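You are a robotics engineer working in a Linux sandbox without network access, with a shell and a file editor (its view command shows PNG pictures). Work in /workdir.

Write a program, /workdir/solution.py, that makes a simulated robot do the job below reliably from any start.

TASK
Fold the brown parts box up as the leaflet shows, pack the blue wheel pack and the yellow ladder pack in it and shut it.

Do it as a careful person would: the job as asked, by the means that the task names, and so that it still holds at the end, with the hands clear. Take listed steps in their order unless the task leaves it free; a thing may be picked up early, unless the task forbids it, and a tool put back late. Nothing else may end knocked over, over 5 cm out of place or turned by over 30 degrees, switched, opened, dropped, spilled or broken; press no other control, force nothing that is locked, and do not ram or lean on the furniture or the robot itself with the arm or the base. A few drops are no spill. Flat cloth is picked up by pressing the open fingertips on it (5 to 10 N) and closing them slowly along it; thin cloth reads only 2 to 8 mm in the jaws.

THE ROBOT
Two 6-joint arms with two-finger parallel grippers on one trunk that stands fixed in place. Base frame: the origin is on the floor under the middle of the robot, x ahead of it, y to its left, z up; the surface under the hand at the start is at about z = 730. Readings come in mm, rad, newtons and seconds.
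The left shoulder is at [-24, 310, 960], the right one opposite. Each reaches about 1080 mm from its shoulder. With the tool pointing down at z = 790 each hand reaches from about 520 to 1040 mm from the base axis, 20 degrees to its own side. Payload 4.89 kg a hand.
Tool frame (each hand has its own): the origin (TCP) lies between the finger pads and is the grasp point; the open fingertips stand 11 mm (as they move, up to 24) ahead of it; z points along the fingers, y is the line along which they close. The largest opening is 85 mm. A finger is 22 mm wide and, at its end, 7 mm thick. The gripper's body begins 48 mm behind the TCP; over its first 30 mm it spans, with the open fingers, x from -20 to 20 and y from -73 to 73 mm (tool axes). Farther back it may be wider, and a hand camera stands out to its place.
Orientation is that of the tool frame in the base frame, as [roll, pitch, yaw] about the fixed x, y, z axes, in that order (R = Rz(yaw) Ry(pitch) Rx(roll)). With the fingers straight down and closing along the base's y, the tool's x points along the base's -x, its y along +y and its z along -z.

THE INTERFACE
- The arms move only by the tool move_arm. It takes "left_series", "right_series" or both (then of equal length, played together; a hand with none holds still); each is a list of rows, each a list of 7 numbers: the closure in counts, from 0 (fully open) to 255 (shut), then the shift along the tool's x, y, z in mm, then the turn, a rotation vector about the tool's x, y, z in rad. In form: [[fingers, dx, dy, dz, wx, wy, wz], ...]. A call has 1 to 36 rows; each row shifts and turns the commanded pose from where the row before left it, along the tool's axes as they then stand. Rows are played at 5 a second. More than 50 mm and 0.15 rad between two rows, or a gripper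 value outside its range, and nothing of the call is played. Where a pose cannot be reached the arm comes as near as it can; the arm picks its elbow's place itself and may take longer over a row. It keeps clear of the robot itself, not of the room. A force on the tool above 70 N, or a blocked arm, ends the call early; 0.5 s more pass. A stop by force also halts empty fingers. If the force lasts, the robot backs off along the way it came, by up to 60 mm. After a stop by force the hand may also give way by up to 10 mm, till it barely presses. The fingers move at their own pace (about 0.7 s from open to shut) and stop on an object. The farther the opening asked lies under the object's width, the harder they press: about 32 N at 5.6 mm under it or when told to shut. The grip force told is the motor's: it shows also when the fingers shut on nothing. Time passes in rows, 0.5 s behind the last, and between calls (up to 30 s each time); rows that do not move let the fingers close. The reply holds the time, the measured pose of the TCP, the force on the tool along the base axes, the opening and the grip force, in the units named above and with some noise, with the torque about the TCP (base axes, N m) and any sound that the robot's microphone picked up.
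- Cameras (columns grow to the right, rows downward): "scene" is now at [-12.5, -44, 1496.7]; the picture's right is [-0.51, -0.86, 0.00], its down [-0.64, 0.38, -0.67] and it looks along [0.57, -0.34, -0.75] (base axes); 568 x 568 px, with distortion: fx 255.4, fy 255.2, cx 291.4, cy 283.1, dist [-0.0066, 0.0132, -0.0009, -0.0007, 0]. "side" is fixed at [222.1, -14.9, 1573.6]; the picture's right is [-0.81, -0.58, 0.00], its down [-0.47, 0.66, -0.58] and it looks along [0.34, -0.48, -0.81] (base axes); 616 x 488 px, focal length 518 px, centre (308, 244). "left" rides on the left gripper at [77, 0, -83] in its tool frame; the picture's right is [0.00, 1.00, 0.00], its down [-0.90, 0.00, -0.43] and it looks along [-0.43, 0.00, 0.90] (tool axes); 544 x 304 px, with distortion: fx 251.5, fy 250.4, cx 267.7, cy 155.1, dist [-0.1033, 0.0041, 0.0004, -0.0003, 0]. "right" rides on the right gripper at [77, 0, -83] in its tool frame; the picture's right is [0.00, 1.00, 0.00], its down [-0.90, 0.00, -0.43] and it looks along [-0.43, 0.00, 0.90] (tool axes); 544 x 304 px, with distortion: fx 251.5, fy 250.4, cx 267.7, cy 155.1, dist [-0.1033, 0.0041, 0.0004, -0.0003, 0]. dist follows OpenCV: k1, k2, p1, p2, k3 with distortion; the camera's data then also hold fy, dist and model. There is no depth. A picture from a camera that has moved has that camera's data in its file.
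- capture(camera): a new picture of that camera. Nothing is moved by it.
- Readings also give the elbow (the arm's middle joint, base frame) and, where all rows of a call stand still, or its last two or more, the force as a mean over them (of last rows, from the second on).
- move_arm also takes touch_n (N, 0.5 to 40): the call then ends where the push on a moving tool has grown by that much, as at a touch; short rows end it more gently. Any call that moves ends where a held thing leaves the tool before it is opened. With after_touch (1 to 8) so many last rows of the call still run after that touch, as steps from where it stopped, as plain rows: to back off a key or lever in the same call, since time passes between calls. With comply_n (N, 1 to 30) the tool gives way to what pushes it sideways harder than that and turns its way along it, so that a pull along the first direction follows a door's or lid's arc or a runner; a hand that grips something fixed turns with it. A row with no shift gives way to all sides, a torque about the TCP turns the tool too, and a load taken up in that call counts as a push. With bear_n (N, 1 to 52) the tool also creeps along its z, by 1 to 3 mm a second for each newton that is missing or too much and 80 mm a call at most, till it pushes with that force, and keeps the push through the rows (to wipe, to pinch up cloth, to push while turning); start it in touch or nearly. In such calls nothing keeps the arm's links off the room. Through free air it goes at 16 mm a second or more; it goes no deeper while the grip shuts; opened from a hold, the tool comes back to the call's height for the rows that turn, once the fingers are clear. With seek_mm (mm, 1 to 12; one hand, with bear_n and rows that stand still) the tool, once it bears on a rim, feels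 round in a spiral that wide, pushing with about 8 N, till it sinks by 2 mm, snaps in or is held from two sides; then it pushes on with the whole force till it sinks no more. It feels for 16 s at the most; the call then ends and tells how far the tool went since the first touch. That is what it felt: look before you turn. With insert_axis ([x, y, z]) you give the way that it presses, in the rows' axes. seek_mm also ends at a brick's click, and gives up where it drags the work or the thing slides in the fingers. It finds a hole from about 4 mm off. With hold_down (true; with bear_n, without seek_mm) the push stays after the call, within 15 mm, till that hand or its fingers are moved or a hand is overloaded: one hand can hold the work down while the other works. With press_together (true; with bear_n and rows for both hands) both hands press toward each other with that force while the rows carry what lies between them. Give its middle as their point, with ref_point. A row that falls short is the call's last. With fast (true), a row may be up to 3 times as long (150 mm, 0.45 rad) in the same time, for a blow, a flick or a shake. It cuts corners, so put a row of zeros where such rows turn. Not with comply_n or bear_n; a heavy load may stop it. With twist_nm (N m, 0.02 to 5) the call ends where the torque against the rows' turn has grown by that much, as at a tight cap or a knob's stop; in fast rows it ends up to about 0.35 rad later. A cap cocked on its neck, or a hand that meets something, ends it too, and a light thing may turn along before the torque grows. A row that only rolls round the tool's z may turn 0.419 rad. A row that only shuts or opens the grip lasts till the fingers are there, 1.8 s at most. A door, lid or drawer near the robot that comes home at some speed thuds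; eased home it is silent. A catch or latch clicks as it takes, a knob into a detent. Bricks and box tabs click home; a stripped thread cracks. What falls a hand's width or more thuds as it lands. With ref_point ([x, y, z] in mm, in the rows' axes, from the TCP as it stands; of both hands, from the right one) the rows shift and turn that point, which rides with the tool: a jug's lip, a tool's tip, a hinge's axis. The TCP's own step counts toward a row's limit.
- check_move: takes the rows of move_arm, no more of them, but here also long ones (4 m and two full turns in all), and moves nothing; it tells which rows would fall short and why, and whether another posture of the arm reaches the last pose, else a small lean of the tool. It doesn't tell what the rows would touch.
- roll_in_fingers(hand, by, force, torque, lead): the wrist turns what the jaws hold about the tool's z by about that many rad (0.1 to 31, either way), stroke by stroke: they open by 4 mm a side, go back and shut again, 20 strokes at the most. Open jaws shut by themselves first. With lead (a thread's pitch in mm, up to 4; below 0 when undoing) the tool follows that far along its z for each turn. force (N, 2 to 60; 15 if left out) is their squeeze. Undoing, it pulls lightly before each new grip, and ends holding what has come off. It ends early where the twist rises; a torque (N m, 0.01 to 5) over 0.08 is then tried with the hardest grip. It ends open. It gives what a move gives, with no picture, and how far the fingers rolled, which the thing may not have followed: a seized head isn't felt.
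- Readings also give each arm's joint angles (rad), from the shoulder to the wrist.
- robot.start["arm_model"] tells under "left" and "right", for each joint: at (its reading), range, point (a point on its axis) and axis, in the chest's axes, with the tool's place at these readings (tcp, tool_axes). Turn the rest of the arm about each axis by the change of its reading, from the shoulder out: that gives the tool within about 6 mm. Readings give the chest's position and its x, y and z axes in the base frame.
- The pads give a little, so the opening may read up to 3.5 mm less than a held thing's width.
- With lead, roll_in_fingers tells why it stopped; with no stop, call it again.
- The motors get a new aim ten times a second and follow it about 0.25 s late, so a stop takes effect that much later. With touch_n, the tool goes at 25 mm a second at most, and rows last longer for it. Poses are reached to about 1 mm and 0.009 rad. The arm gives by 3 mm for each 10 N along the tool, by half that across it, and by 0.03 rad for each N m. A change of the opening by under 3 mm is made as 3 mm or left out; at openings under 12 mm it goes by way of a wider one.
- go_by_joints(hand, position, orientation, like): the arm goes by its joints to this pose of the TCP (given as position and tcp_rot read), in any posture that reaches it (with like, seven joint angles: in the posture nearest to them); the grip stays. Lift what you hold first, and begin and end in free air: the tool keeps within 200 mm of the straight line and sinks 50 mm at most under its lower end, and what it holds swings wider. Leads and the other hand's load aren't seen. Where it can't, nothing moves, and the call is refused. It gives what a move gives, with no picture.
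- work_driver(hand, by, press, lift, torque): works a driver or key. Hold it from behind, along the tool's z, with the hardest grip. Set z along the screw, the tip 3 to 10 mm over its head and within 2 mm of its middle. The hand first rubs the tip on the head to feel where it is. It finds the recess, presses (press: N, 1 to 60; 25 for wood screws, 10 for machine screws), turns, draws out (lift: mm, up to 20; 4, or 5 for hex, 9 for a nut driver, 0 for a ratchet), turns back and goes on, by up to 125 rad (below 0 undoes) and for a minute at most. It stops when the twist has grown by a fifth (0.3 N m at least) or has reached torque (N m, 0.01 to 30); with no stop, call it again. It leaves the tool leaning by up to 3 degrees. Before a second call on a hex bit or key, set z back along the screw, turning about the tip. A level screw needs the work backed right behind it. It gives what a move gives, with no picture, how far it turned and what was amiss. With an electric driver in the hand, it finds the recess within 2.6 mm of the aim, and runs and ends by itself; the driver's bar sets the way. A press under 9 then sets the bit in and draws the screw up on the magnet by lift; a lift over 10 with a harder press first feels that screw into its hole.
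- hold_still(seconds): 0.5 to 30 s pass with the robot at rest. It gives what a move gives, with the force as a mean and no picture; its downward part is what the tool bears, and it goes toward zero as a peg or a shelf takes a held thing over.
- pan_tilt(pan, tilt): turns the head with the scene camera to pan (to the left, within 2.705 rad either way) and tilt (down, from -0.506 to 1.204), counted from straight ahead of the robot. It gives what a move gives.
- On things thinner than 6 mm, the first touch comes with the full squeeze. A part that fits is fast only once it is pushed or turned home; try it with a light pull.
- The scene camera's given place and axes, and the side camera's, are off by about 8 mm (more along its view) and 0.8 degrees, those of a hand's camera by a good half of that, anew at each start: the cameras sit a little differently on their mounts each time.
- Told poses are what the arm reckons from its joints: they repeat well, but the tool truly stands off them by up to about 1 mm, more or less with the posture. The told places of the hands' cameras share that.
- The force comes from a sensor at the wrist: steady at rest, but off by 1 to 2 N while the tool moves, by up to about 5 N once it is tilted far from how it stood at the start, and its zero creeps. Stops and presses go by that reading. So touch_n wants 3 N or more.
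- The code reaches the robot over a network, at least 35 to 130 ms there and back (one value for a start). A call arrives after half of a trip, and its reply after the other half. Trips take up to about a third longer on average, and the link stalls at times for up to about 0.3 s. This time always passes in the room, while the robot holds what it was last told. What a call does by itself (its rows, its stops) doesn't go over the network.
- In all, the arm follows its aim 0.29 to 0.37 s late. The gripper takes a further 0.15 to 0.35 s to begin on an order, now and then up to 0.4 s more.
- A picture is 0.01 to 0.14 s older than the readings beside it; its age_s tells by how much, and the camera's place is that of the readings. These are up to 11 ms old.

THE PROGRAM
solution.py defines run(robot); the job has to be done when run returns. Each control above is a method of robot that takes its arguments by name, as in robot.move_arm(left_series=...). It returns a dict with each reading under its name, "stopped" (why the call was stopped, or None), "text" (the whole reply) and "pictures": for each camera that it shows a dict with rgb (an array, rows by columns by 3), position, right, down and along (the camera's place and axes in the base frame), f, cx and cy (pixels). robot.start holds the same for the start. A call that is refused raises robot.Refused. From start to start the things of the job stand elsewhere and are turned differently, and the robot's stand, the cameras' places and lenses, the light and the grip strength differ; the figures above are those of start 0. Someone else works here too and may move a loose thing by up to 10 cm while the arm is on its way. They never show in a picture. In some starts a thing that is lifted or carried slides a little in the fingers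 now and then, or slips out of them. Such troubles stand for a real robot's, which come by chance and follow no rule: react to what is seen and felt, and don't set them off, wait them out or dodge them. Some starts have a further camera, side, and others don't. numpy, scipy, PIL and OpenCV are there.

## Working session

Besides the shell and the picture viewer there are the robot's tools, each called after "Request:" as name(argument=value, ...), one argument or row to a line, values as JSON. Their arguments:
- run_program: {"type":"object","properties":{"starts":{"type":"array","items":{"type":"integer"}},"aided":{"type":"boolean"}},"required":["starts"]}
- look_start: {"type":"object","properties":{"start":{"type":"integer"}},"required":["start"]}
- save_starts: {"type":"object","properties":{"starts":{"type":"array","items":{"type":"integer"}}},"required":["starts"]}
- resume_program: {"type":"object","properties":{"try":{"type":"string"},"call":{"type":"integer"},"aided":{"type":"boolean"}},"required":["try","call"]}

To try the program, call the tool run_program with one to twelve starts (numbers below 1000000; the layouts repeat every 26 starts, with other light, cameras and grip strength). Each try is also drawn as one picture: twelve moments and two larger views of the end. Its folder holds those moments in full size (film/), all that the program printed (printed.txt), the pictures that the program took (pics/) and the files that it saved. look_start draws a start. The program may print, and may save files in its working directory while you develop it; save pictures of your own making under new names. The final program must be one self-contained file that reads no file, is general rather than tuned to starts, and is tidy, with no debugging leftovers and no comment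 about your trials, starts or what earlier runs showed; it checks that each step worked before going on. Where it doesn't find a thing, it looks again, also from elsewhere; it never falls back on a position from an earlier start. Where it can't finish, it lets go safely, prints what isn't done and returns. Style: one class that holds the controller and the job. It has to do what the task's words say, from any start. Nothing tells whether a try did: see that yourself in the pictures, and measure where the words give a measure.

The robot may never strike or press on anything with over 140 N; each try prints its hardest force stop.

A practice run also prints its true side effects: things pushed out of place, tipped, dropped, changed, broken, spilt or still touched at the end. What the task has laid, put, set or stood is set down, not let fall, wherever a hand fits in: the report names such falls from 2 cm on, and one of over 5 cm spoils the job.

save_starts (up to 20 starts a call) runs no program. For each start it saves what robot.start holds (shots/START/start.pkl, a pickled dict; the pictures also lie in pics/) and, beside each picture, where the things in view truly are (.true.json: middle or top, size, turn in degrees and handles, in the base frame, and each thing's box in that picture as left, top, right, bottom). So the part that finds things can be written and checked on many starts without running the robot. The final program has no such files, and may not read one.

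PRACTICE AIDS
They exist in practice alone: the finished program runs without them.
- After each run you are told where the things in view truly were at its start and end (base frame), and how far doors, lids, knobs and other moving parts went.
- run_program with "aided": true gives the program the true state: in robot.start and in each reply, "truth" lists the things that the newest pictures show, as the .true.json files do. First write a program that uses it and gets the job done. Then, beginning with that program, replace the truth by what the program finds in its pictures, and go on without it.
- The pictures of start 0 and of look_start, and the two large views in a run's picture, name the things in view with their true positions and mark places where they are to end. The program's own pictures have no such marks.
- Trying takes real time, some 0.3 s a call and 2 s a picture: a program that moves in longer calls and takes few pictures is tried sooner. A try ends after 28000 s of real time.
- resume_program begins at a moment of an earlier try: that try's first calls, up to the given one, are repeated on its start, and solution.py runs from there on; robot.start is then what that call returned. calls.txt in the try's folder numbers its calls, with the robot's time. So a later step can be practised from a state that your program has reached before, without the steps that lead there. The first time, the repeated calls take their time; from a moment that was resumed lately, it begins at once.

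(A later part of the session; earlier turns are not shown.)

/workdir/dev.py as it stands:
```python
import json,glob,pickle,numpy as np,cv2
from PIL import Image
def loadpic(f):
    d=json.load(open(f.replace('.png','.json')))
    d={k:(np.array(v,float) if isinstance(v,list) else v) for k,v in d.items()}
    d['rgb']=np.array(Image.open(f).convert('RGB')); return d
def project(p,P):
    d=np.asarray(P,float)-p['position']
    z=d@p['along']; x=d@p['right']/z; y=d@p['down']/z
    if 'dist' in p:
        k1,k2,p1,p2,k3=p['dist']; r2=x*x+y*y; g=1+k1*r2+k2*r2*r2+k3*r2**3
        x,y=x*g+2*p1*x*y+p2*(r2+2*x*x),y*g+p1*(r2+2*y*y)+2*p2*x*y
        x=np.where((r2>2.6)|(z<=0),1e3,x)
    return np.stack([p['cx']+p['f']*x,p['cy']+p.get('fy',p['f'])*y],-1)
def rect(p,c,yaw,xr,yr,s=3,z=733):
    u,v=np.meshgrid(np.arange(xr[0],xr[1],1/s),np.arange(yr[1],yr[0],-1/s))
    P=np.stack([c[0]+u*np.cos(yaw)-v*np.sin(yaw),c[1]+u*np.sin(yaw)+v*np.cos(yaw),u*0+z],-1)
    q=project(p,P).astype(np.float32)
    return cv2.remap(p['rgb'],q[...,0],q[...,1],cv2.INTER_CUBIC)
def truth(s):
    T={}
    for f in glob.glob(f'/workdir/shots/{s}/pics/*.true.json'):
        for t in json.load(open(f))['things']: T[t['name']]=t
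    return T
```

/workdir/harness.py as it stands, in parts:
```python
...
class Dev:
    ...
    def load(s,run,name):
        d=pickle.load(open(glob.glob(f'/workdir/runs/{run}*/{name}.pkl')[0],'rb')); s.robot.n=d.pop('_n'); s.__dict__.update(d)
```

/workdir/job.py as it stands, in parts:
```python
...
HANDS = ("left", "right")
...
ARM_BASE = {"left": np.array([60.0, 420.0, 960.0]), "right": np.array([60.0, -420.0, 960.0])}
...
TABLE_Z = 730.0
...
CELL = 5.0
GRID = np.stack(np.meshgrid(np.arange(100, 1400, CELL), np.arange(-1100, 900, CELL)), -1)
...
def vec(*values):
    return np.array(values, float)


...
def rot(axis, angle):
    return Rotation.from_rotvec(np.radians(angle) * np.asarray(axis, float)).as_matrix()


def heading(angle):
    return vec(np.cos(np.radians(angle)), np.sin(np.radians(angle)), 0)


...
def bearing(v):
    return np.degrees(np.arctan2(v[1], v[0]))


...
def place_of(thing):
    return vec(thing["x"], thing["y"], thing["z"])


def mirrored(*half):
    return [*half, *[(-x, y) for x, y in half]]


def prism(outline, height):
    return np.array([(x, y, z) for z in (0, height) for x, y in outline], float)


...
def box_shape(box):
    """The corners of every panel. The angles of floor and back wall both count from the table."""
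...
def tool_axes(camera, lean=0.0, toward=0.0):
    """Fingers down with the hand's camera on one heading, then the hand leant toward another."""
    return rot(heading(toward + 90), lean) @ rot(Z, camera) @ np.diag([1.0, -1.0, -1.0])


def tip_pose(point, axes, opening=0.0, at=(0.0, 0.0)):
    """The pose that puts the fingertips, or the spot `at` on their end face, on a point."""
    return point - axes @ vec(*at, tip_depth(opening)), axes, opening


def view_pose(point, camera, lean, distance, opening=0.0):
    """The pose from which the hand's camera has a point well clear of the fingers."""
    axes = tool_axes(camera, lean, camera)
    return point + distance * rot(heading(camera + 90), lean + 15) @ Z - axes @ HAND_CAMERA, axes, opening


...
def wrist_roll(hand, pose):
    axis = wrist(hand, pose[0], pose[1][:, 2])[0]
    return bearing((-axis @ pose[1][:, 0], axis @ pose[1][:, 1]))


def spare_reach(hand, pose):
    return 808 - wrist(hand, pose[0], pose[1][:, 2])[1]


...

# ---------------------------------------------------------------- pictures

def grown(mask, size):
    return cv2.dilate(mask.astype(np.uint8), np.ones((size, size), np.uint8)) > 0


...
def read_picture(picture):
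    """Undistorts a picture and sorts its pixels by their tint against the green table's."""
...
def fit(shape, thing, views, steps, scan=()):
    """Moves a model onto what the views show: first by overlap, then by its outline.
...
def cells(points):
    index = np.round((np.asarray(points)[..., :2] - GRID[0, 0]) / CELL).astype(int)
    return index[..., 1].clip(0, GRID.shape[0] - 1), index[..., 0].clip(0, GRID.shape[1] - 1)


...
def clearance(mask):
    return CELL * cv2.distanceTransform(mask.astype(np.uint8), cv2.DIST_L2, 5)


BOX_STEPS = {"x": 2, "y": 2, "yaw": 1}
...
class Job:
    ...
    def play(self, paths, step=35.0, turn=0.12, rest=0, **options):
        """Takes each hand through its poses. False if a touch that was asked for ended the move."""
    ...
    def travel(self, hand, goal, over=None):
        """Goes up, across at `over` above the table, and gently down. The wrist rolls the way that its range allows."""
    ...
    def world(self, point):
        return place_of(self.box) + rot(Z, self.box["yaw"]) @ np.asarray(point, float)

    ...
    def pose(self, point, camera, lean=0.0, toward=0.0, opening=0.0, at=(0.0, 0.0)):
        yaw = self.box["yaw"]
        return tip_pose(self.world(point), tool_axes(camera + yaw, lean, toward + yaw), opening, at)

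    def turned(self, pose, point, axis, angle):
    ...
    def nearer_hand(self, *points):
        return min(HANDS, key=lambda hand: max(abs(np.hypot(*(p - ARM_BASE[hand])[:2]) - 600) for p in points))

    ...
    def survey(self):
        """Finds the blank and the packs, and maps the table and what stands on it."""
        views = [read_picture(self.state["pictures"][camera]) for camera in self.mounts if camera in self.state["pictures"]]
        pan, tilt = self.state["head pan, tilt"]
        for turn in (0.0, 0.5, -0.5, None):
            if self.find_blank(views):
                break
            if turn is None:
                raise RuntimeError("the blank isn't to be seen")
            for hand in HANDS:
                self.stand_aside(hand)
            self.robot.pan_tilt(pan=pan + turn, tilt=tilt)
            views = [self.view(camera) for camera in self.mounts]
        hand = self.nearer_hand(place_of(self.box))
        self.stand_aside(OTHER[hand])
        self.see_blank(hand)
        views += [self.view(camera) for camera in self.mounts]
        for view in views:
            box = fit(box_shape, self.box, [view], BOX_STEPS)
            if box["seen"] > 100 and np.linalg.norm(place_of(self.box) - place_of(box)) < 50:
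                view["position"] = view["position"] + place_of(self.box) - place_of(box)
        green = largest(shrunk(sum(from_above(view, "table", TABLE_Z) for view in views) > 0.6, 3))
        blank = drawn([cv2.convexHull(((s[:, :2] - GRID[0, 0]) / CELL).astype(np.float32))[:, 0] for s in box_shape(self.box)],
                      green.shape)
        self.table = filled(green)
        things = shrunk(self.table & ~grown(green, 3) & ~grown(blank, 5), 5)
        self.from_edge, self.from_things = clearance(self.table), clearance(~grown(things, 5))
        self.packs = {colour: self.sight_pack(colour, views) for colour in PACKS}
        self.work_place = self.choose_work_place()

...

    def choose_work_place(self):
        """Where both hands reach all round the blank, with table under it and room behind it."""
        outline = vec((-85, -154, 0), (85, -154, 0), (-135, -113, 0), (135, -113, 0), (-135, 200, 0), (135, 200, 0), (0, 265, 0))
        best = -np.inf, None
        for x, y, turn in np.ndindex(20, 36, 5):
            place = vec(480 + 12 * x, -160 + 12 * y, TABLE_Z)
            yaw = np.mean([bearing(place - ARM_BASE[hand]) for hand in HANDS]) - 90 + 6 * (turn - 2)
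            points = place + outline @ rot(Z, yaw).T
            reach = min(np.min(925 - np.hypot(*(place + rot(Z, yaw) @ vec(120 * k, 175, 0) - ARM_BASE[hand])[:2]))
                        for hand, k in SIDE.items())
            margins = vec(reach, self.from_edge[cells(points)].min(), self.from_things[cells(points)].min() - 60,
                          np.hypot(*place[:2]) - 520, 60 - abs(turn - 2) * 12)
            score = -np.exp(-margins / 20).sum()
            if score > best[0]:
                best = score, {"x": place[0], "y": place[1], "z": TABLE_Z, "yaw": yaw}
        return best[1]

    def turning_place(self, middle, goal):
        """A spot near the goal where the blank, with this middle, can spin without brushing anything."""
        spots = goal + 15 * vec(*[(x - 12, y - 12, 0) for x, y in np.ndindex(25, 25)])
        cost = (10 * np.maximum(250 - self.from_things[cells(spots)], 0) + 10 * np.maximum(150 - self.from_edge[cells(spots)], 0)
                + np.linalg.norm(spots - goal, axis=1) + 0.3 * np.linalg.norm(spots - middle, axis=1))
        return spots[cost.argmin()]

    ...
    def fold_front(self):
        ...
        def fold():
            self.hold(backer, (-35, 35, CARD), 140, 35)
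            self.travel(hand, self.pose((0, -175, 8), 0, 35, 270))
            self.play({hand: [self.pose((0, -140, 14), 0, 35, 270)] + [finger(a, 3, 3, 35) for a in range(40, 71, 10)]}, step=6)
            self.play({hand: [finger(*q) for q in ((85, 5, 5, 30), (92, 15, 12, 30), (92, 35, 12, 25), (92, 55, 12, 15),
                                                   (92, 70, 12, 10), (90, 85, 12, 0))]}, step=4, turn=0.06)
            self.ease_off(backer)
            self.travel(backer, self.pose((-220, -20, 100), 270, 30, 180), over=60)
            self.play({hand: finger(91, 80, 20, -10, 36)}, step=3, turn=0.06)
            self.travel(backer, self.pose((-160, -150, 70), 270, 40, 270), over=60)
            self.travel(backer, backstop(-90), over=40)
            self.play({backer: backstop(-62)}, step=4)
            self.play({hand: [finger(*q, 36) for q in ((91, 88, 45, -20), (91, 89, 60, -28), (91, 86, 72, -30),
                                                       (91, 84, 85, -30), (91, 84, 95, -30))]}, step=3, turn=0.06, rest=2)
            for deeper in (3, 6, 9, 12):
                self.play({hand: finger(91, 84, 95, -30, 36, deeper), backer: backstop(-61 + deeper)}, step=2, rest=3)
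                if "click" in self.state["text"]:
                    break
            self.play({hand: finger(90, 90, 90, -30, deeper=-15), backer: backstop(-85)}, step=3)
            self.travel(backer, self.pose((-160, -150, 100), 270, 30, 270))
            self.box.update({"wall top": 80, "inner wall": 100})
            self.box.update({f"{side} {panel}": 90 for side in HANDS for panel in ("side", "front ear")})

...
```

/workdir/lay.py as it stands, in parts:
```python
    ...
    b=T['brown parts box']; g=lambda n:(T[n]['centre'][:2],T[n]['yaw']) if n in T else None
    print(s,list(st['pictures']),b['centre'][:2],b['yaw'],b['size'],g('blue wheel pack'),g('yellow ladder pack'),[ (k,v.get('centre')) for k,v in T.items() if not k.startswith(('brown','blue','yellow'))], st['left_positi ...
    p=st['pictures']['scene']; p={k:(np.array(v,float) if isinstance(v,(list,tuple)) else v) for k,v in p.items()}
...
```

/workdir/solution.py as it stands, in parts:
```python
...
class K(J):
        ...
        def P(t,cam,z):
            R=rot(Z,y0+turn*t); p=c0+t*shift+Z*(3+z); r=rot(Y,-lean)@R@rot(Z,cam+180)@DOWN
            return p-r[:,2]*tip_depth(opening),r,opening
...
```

```bash
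cd /workdir && wc -l job.py && sed -i 's/np.min(925 - np.hypot(\*(place + rot(Z, yaw) @ vec(120 \* k, 175, 0) - ARM_BASE\[hand\])\[:2\]))/905 - np.hypot(*(place + rot(Z, yaw) @ vec(120 * k, 175, 0) - ARM_BASE[hand])[:2])/' job.py && cat > t_survey.py <<'E'
from job import *
import dev,pickle,time,dry
class R:
    def __init__(s,st): s.start=st
class S(Job):
    def stand_aside(s,h): pass
    def see_blank(s,h): s.box=fit(box_shape,s.box,[read_picture(s.state['pictures'][c]) for c in HANDS],BOX_STEPS)
    def view(s,c): return read_picture(s.state['pictures'][c])
ims=[]
for n in range(26):
    j=S(R(pickle.load(open(f'shots/{n}/start.pkl','rb')))); T=dev.truth(n); t=time.time(); j.survey(); t=time.time()-t; w=j.work_place
    goal=place_of(w)+40*heading(w['yaw']+90); sp=j.turning_place(j.world((0,40,0)),goal)
    pe=[(np.linalg.norm(place_of(j.packs[c])[:2]-T[k]['centre'][:2]) if j.packs[c] else -1) for c,k in(('blue','blue wheel pack'),('yellow','yellow ladder pack'))]
    log,_=dry.dry(w['x'],w['y'],w['yaw'])
    print(n,'%.1fs place %.0f %.0f %.0f'%(t,w['x'],w['y'],w['yaw']),'spin',(sp-goal)[:2].round(),'%.0f %.0f'%(j.from_things[cells(sp)],j.from_edge[cells(sp)]),'packs %.0f %.0f'%tuple(pe),j.nearer_hand(j.world((0,40,0)),goal),
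      'reach %.0f roll %.0f near %.0f'%(min(spare_reach(h,P[h]) for _,_,P,m in log for h in m),min(175-abs(wrist_roll(h,P[h])) for _,_,P,m in log for h in m),min(np.hypot(*(P[h][0]-242*P[h][1][:,2])[:2]) for _,_,P,m in log for h in m)))
    im=np.dstack([j.from_things==0,j.table,j.from_things==0]).astype(np.uint8)*150
    for b,c in((j.box,(0,0,255)),({**j.box,**w},(255,255,255))):
        for s in box_shape(b): cv2.polylines(im,[cv2.convexHull(((s[:,:2]-GRID[0,0])/CELL).astype(np.int32))],True,c)
    cv2.circle(im,tuple(int(v) for v in (sp[:2]-GRID[0,0])/CELL),43,(255,255,0))
    im=np.ascontiguousarray(im.transpose(1,0,2)[::-1,::-1][30:,30:350]); cv2.putText(im,str(n),(3,15),0,.5,(255,255,0),1); ims.append(im)
ims+=[ims[0]*0]*4
cv2.imwrite('m.png',np.vstack([np.hstack(ims[i:i+5]) for i in range(0,30,5)]))
E
python3 t_survey.py
```

```text
1148 job.py
0 1.1s place 576 -148 -100 spin [0. 0.] 269 240 packs 20 13 right reach -83 roll 33 near 269
1 1.0s place 540 224 -86 spin [0. 0.] 299 235 packs 18 7 left reach 25 roll 22 near 272
2 1.1s place 612 164 -91 spin [0. 0.] 317 242 packs 18 19 left reach 22 roll 23 near 326
3 1.0s place 540 236 -86 spin [0. 0.] 365 249 packs 8 7 left reach 15 roll 21 near 276
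4 1.1s place 576 236 -86 spin [0. 0.] 331 217 packs 9 8 left reach -9 roll 21 near 310
5 1.0s place 528 200 -76 spin [0. 0.] 301 168 packs 21 17 left reach 37 roll 31 near 243
6 1.0s place 588 224 -87 spin [0. 0.] 328 221 packs 4 11 left reach -8 roll 22 near 318
7 1.1s place 564 -100 -97 spin [0. 0.] 280 255 packs 2 3 right reach -37 roll 34 near 247
8 1.1s place 576 104 -83 spin [15. 15.] 303 154 packs 26 29 left reach 75 roll 34 near 259
9 1.1s place 588 224 -87 spin [0. 0.] 275 224 packs 13 7 left reach -8 roll 22 near 318
10 1.1s place 552 236 -86 spin [0. 0.] 296 210 packs 20 21 left reach 7 roll 21 near 287
11 1.1s place 564 248 -85 spin [0. 0.] 340 221 packs 4 18 left reach -11 roll 21 near 303
12 1.1s place 588 -40 -93 spin [0. 0.] 316 200 packs 11 19 right reach -16 roll 36 near 262
13 1.3s place 588 56 -86 spin [90. 45.] 276 158 packs 11 18 left reach 41 roll 35 near 264
14 1.1s place 660 68 -98 spin [0. 0.] 284 223 packs 4 5 left reach -57 roll 24 near 354
15 1.3s place 528 236 -85 spin [0. 0.] 343 242 packs 32 27 left reach 23 roll 21 near 264
16 1.1s place 588 212 -88 spin [0. 0.] 358 221 packs 19 23 left reach 2 roll 22 near 314
17 1.1s place 588 212 -88 spin [0. 0.] 312 228 packs 5 24 left reach 2 roll 22 near 314
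18 1.1s place 528 212 -81 spin [30. 15.] 311 158 packs 17 20 left reach 34 roll 26 near 261
19 1.1s place 588 -112 -91 spin [0. 0.] 346 225 packs 22 11 right reach -48 roll 29 near 277
20 1.2s place 576 -64 -94 spin [0. 0.] 304 215 packs 4 1 right reach -21 roll 35 near 253
21 1.2s place 564 128 -81 spin [45. 30.] 318 151 packs 33 27 left reach 67 roll 34 near 253
22 1.1s place 588 44 -87 spin [45. 30.] 281 151 packs 27 9 left reach 34 roll 36 near 262
23 1.2s place 576 236 -86 spin [0. 0.] 312 224 packs 14 20 left reach -9 roll 21 near 310
24 1.2s place 540 260 -84 spin [0. 0.] 317 217 packs 15 16 left reach -6 roll 20 near 285
25 1.1s place 576 236 -86 spin [0. 0.] 295 221 packs 12 10 left reach -9 roll 21 near 310
```

View /workdir/m.png

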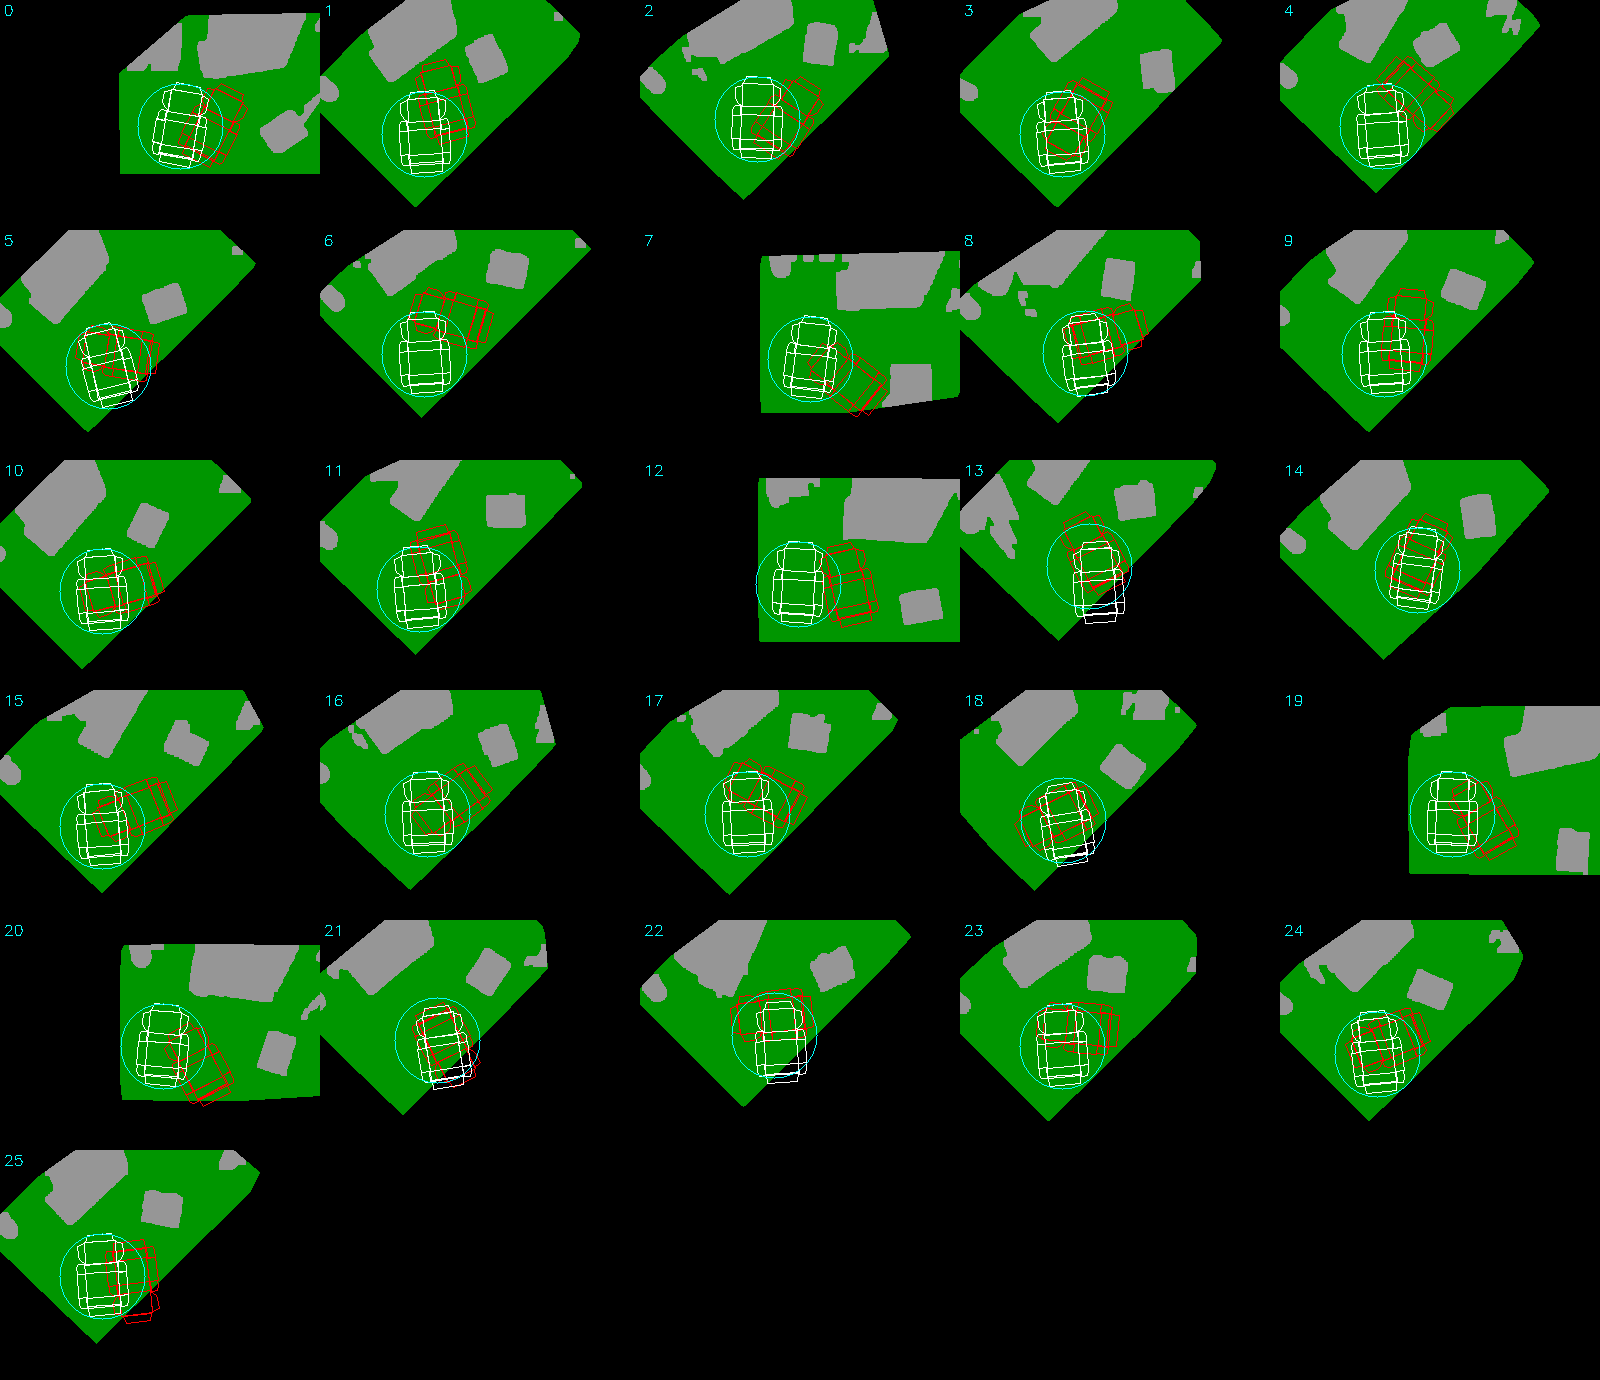

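```bash
cd /workdir && python3 - <<'E'
import re
s=open('job.py').read()
old=s[s.index('    def choose_work_place(self):'):s.index('    def turning_place(')]
new='''    def choose_work_place(self):
        """Where both hands reach all round the blank, with table under it and room behind it."""
        outline = prism(mirrored((70, -150), (125, -100), (135, 0), (125, 200), (60, 265)), 0)
        farthest = (("left", (-30, 261, 90), 180), ("left", (-25, 35, 90), 120, 30, 120),
                    ("right", (120, 175, 130), 270), ("right", (25, 35, 90), 60, 30, 60))

        def strain(box):
            spots = cells(place_of(box) + outline @ rot(Z, box["yaw"]).T)
            margins = [self.from_edge[spots].min(), self.from_things[spots].min() - 50, np.hypot(box["x"], box["y"]) - 510,
                       *(spare_reach(hand, box_pose(box, *pose)) for hand, *pose in farthest)]
            return np.exp(-vec(*margins) / 20).sum() + (box["turn"] / 50) ** 2

        def placed(x, y, turn):
            yaw = np.mean([bearing(vec(x, y, 0) - ARM_BASE[hand]) for hand in HANDS]) - 90 + turn
            return {"x": x, "y": y, "z": TABLE_Z, "yaw": yaw, "turn": turn}

        near = min((placed(x, y, 0) for x in range(480, 721, 30) for y in range(-200, 281, 30)), key=strain)
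        return min((placed(near["x"] + x, near["y"] + y, turn) for x in range(-30, 31, 10) for y in range(-30, 31, 10)
                    for turn in range(-15, 16, 5)), key=strain)

'''
s=s.replace(old,new)
s=s.replace('''def view_pose(''','''def box_pose(box, point, camera, lean=0.0, toward=0.0, opening=0.0, at=(0.0, 0.0)):
    """A fingertip pose given in the box's frame."""
    axes = tool_axes(camera + box["yaw"], lean, toward + box["yaw"])
    return tip_pose(place_of(box) + rot(Z, box["yaw"]) @ np.asarray(point, float), axes, opening, at)


def view_pose(''')
s=s.replace('''        yaw = self.box["yaw"]
        return tip_pose(self.world(point), tool_axes(camera + yaw, lean, toward + yaw), opening, at)
''','''        return box_pose(self.box, point, camera, lean, toward, opening, at)
''')
s=s.replace('''self.from_edge, self.from_things = clearance(self.table), clearance(~grown(things, 5))''','''self.from_edge = clearance(self.table) - clearance(~self.table)
        self.from_things = clearance(~grown(things, 5))''')
s=s.replace('''            self.travel(backer, self.pose((-160, -150, 100), 270, 30, 270))
''','''            self.travel(backer, self.pose((-160, -150, 100), 270, 30, 270))
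            self.play({hand: [self.pose((0, -12, 40), 0, -20, 270), self.pose((0, 0, 70), 0)]})
''')
open('job.py','w').write(s)
E
python3 t_survey.py; python3 dry.py 560 -100 -97
```

```text
0 1.1s place 550 -10 -91 spin [0. 0.] 305 160 packs 20 13 right reach 37 roll 37 near 223
1 1.0s place 560 190 -92 spin [0. 0.] 303 224 packs 18 7 left reach 53 roll 21 near 275
2 1.0s place 570 190 -92 spin [0. 0.] 323 231 packs 18 19 left reach 46 roll 20 near 284
3 1.0s place 570 190 -92 spin [0. 0.] 345 235 packs 8 7 left reach 46 roll 20 near 284
4 1.1s place 570 220 -90 spin [0. 0.] 340 200 packs 9 8 left reach 22 roll 20 near 293
5 1.0s place 570 220 -90 spin [0. 0.] 282 207 packs 21 17 left reach 22 roll 20 near 293
6 1.0s place 590 210 -91 spin [0. 0.] 336 210 packs 4 11 left reach 16 roll 20 near 310
7 1.0s place 560 -50 -83 spin [0. 0.] 320 195 packs 2 3 right reach 30 roll 28 near 234
8 1.0s place 610 160 -89 spin [0. 0.] 263 193 packs 26 29 left reach 33 roll 25 near 323
9 1.1s place 570 210 -91 spin [0. 0.] 300 200 packs 13 7 left reach 30 roll 20 near 290
10 1.1s place 550 240 -88 spin [0. 0.] 296 210 packs 20 21 left reach 19 roll 19 near 281
11 1.0s place 570 220 -90 spin [0. 0.] 341 203 packs 4 18 left reach 22 roll 20 near 293
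12 1.2s place 560 -50 -83 spin [0. 0.] 335 205 packs 11 19 right reach 30 roll 28 near 234
13 1.2s place 590 240 -89 spin [0. 0.] 263 189 packs 11 18 left reach -8 roll 19 near 319
14 1.0s place 600 130 -96 spin [0. 0.] 279 218 packs 4 5 left reach 23 roll 22 near 301
15 1.2s place 540 220 -90 spin [0. 0.] 330 235 packs 32 27 left reach 43 roll 20 near 264
16 1.2s place 600 190 -92 spin [0. 0.] 365 210 packs 19 23 left reach 25 roll 20 near 314
17 1.0s place 590 190 -92 spin [0. 0.] 324 210 packs 5 24 left reach 32 roll 20 near 304
18 1.1s place 600 240 -89 spin [0. 0.] 284 189 packs 17 20 left reach -15 roll 19 near 329
19 1.0s place 550 -80 -85 spin [0. 0.] 402 185 packs 22 11 right reach 18 roll 27 near 224
20 1.0s place 560 -50 -83 spin [0. 0.] 328 195 packs 4 1 right reach 30 roll 28 near 234
21 1.0s place 610 220 -90 spin [0. 0.] 336 189 packs 33 27 left reach -6 roll 19 near 332
22 1.0s place 540 230 -84 spin [0. 0.] 295 189 packs 27 9 left reach 27 roll 23 near 278
23 1.1s place 570 220 -90 spin [0. 0.] 311 207 packs 14 20 left reach 22 roll 20 near 293
24 1.1s place 540 250 -88 spin [0. 0.] 308 207 packs 15 16 left reach 17 roll 19 near 275
25 1.1s place 600 190 -92 spin [0. 0.] 290 207 packs 12 10 left reach 25 roll 20 near 314
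re the blank         gap 206 low 163 near 540 reachl 112 reachr 232 roll 58
the left side up     gap 9 [fold:734 until:680 fold_side:738] low 35 near 569 reachl 231 reachr 339 roll 84
the right side up    gap 9 [fold:734 until:680 fold_side:738] low 35 near 574 reachl 234 reachr 339 roll 84
the right front ear  gap 46 low 35 near 486 reachl 103 reachr 339 roll 38
the left front ear i gap 46 low 35 near 476 reachl 234 reachr 227 roll 35
e the front wall     gap 161 low 45 near 360 reachl 203 reachr 339 roll 84
the front wall over  gap -6 [fold:811 until:680 fold_front:820] low 26 near 243 reachl 156 reachr 231 roll 56
the right back ear i gap 34 low 53 near 405 reachl 234 reachr 277 roll 84
the left back ear in gap 34 low 53 near 420 reachl 150 reachr 339 roll 84
the back wall up     gap 36 low 21 near 415 reachl -34 [fold:838 until:680 fold_back:844] reachr 267 roll 84
the lid's wings and  gap 15 [fold:863 until:680 fold_flap:866] low 35 near 648 reachl -34 [travel:454 lift_edge:708 fold:862] reachr 211 roll 84
 the box up          gap 70 low 25 near 431 reachl 133 reachr 334 roll 84
the lid              gap 34 low 27 near 274 reachl -21 [travel:454 shut:1097 until:680] reachr 339 roll 84
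1704 rows
```

```bash
cd /workdir; ls; wc -l job.py; cat harness.py
```

```text
__pycache__
clear.py
core.py
crop.py
dev.py
dry.py
geo.py
harness.py
job.py
lay.py
lib.py
m.png
m2.png
mont.py
pics
runs
see.py
shots
solution.py
start0
steps.py
summ.py
t.py
t_survey.py
1158 job.py
import pickle,glob,os,sys,clear,numpy as np
from core import *
np.set_printoptions(precision=1,suppress=True,linewidth=200)
SHORT={'left side':'LS','right side':'RS','left front ear':'LFE','right front ear':'RFE','left back ear':'LBE','right back ear':'RBE','front wall':'FW','wall top':'WT','inner wall':'IW','back wall':'BW','lid':'LID','lid flap':'FL','left lid wing':'LW','right lid wing':'RW'}
KNOWN={'stopped','text','t','chest position','chest axes','head pan, tilt','truth','pictures'}
class Counted:
    def __init__(s,robot): s.r=robot; s.n=0; s.start=robot.start; s.Refused=robot.Refused; s.truth=robot.start.get('truth',[])
    def __getattr__(s,k):
        f=getattr(s.r,k)
        def g(**kw):
            s.n+=1; r=f(**kw); s.truth=r.get('truth',s.truth); return r
        return g
class Dev:
    def __init__(s,robot): super().__init__(Counted(robot))
    def heard(s):
        super().heard(); r=s.state
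        odd=[f'{k}: {v}'[:150] for k,v in r.items() if k not in KNOWN and not k.endswith(('_position','_tcp_rot','_force','_moment','_width','_joint angles','_elbow','z of','mean force','pressing with')) and not k.startswith(('stopped','stops so'))]
        if (r['stopped'] and 'was asked' not in r['stopped']) or odd: print('  !',r['t'],(r['stopped'] or '')[:110],odd)
    def planned(s,track):
        n=len(next(iter(track.values()))); T={h:track.get(h,[(*s.aim[h],s.opening[h])]*n) for h in HANDS}
        idx=range(0,n,max(1,n//8)); g=min(clear.gap(T['left'][i],T['right'][i]) for i in [*idx,n-1]); l=min(clear.low(T[h][i]) for h in track for i in [*idx,n-1])
        if g<8 or l<8: print(f'  ? gap {g:.0f} low {l:.0f} at',s.state['t'],sys._getframe(2).f_code.co_name,sys._getframe(3).f_code.co_name)
    def thing(s,n):
        for t in s.robot.truth:
            if t['name']==n: return t
    def ang(s): return {SHORT[t['name'][16:]]:t['now'] for t in s.robot.truth if 'now' in t}
    def true_frame(s):
        b=s.thing('brown parts box'); s.origin=vec(*b['centre'][:2],TABLE_Z); s.yaw=b['yaw']
    def tipat(s,h):
        p,r=s.measured(h); return s.local(p+r[:,2]*tip_depth(s.state[h+'_width']))
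    def say(s,tag,*hands,only=None):
        b=s.thing('brown parts box'); A=s.ang()
        print(f"{s.state['t']:.0f} {tag}",*[f"{h[0]}:{s.tipat(h)} F{rot(Z,-s.yaw)@s.force(h)} w{s.state[h+'_width']:.0f}" for h in hands],
              ' '.join(f'{k}={A[k]:.0f}' for k in SHORT.values() if k in A and abs(A[k])>1.5 and (not only or k in only.split())),
              b and f"box{s.local(b['centre']).round().astype(int)} {wrap(b['yaw']-s.yaw):.0f} t{b['tilt']}")
    def snap(s,*cams):
        for c in cams: r=s.robot.capture(camera=c)
        return r['pictures'][cams[-1]]
    def save(s,name):
        d={k:v for k,v in s.__dict__.items() if k not in('robot','state')}; d['_n']=s.robot.n
        pickle.dump(d,open(name+'.pkl','wb')); print('== checkpoint',name,'call',s.robot.n)
    def load(s,run,name):
        d=pickle.load(open(glob.glob(f'/workdir/runs/{run}*/{name}.pkl')[0],'rb')); s.robot.n=d.pop('_n'); s.__dict__.update(d)
```

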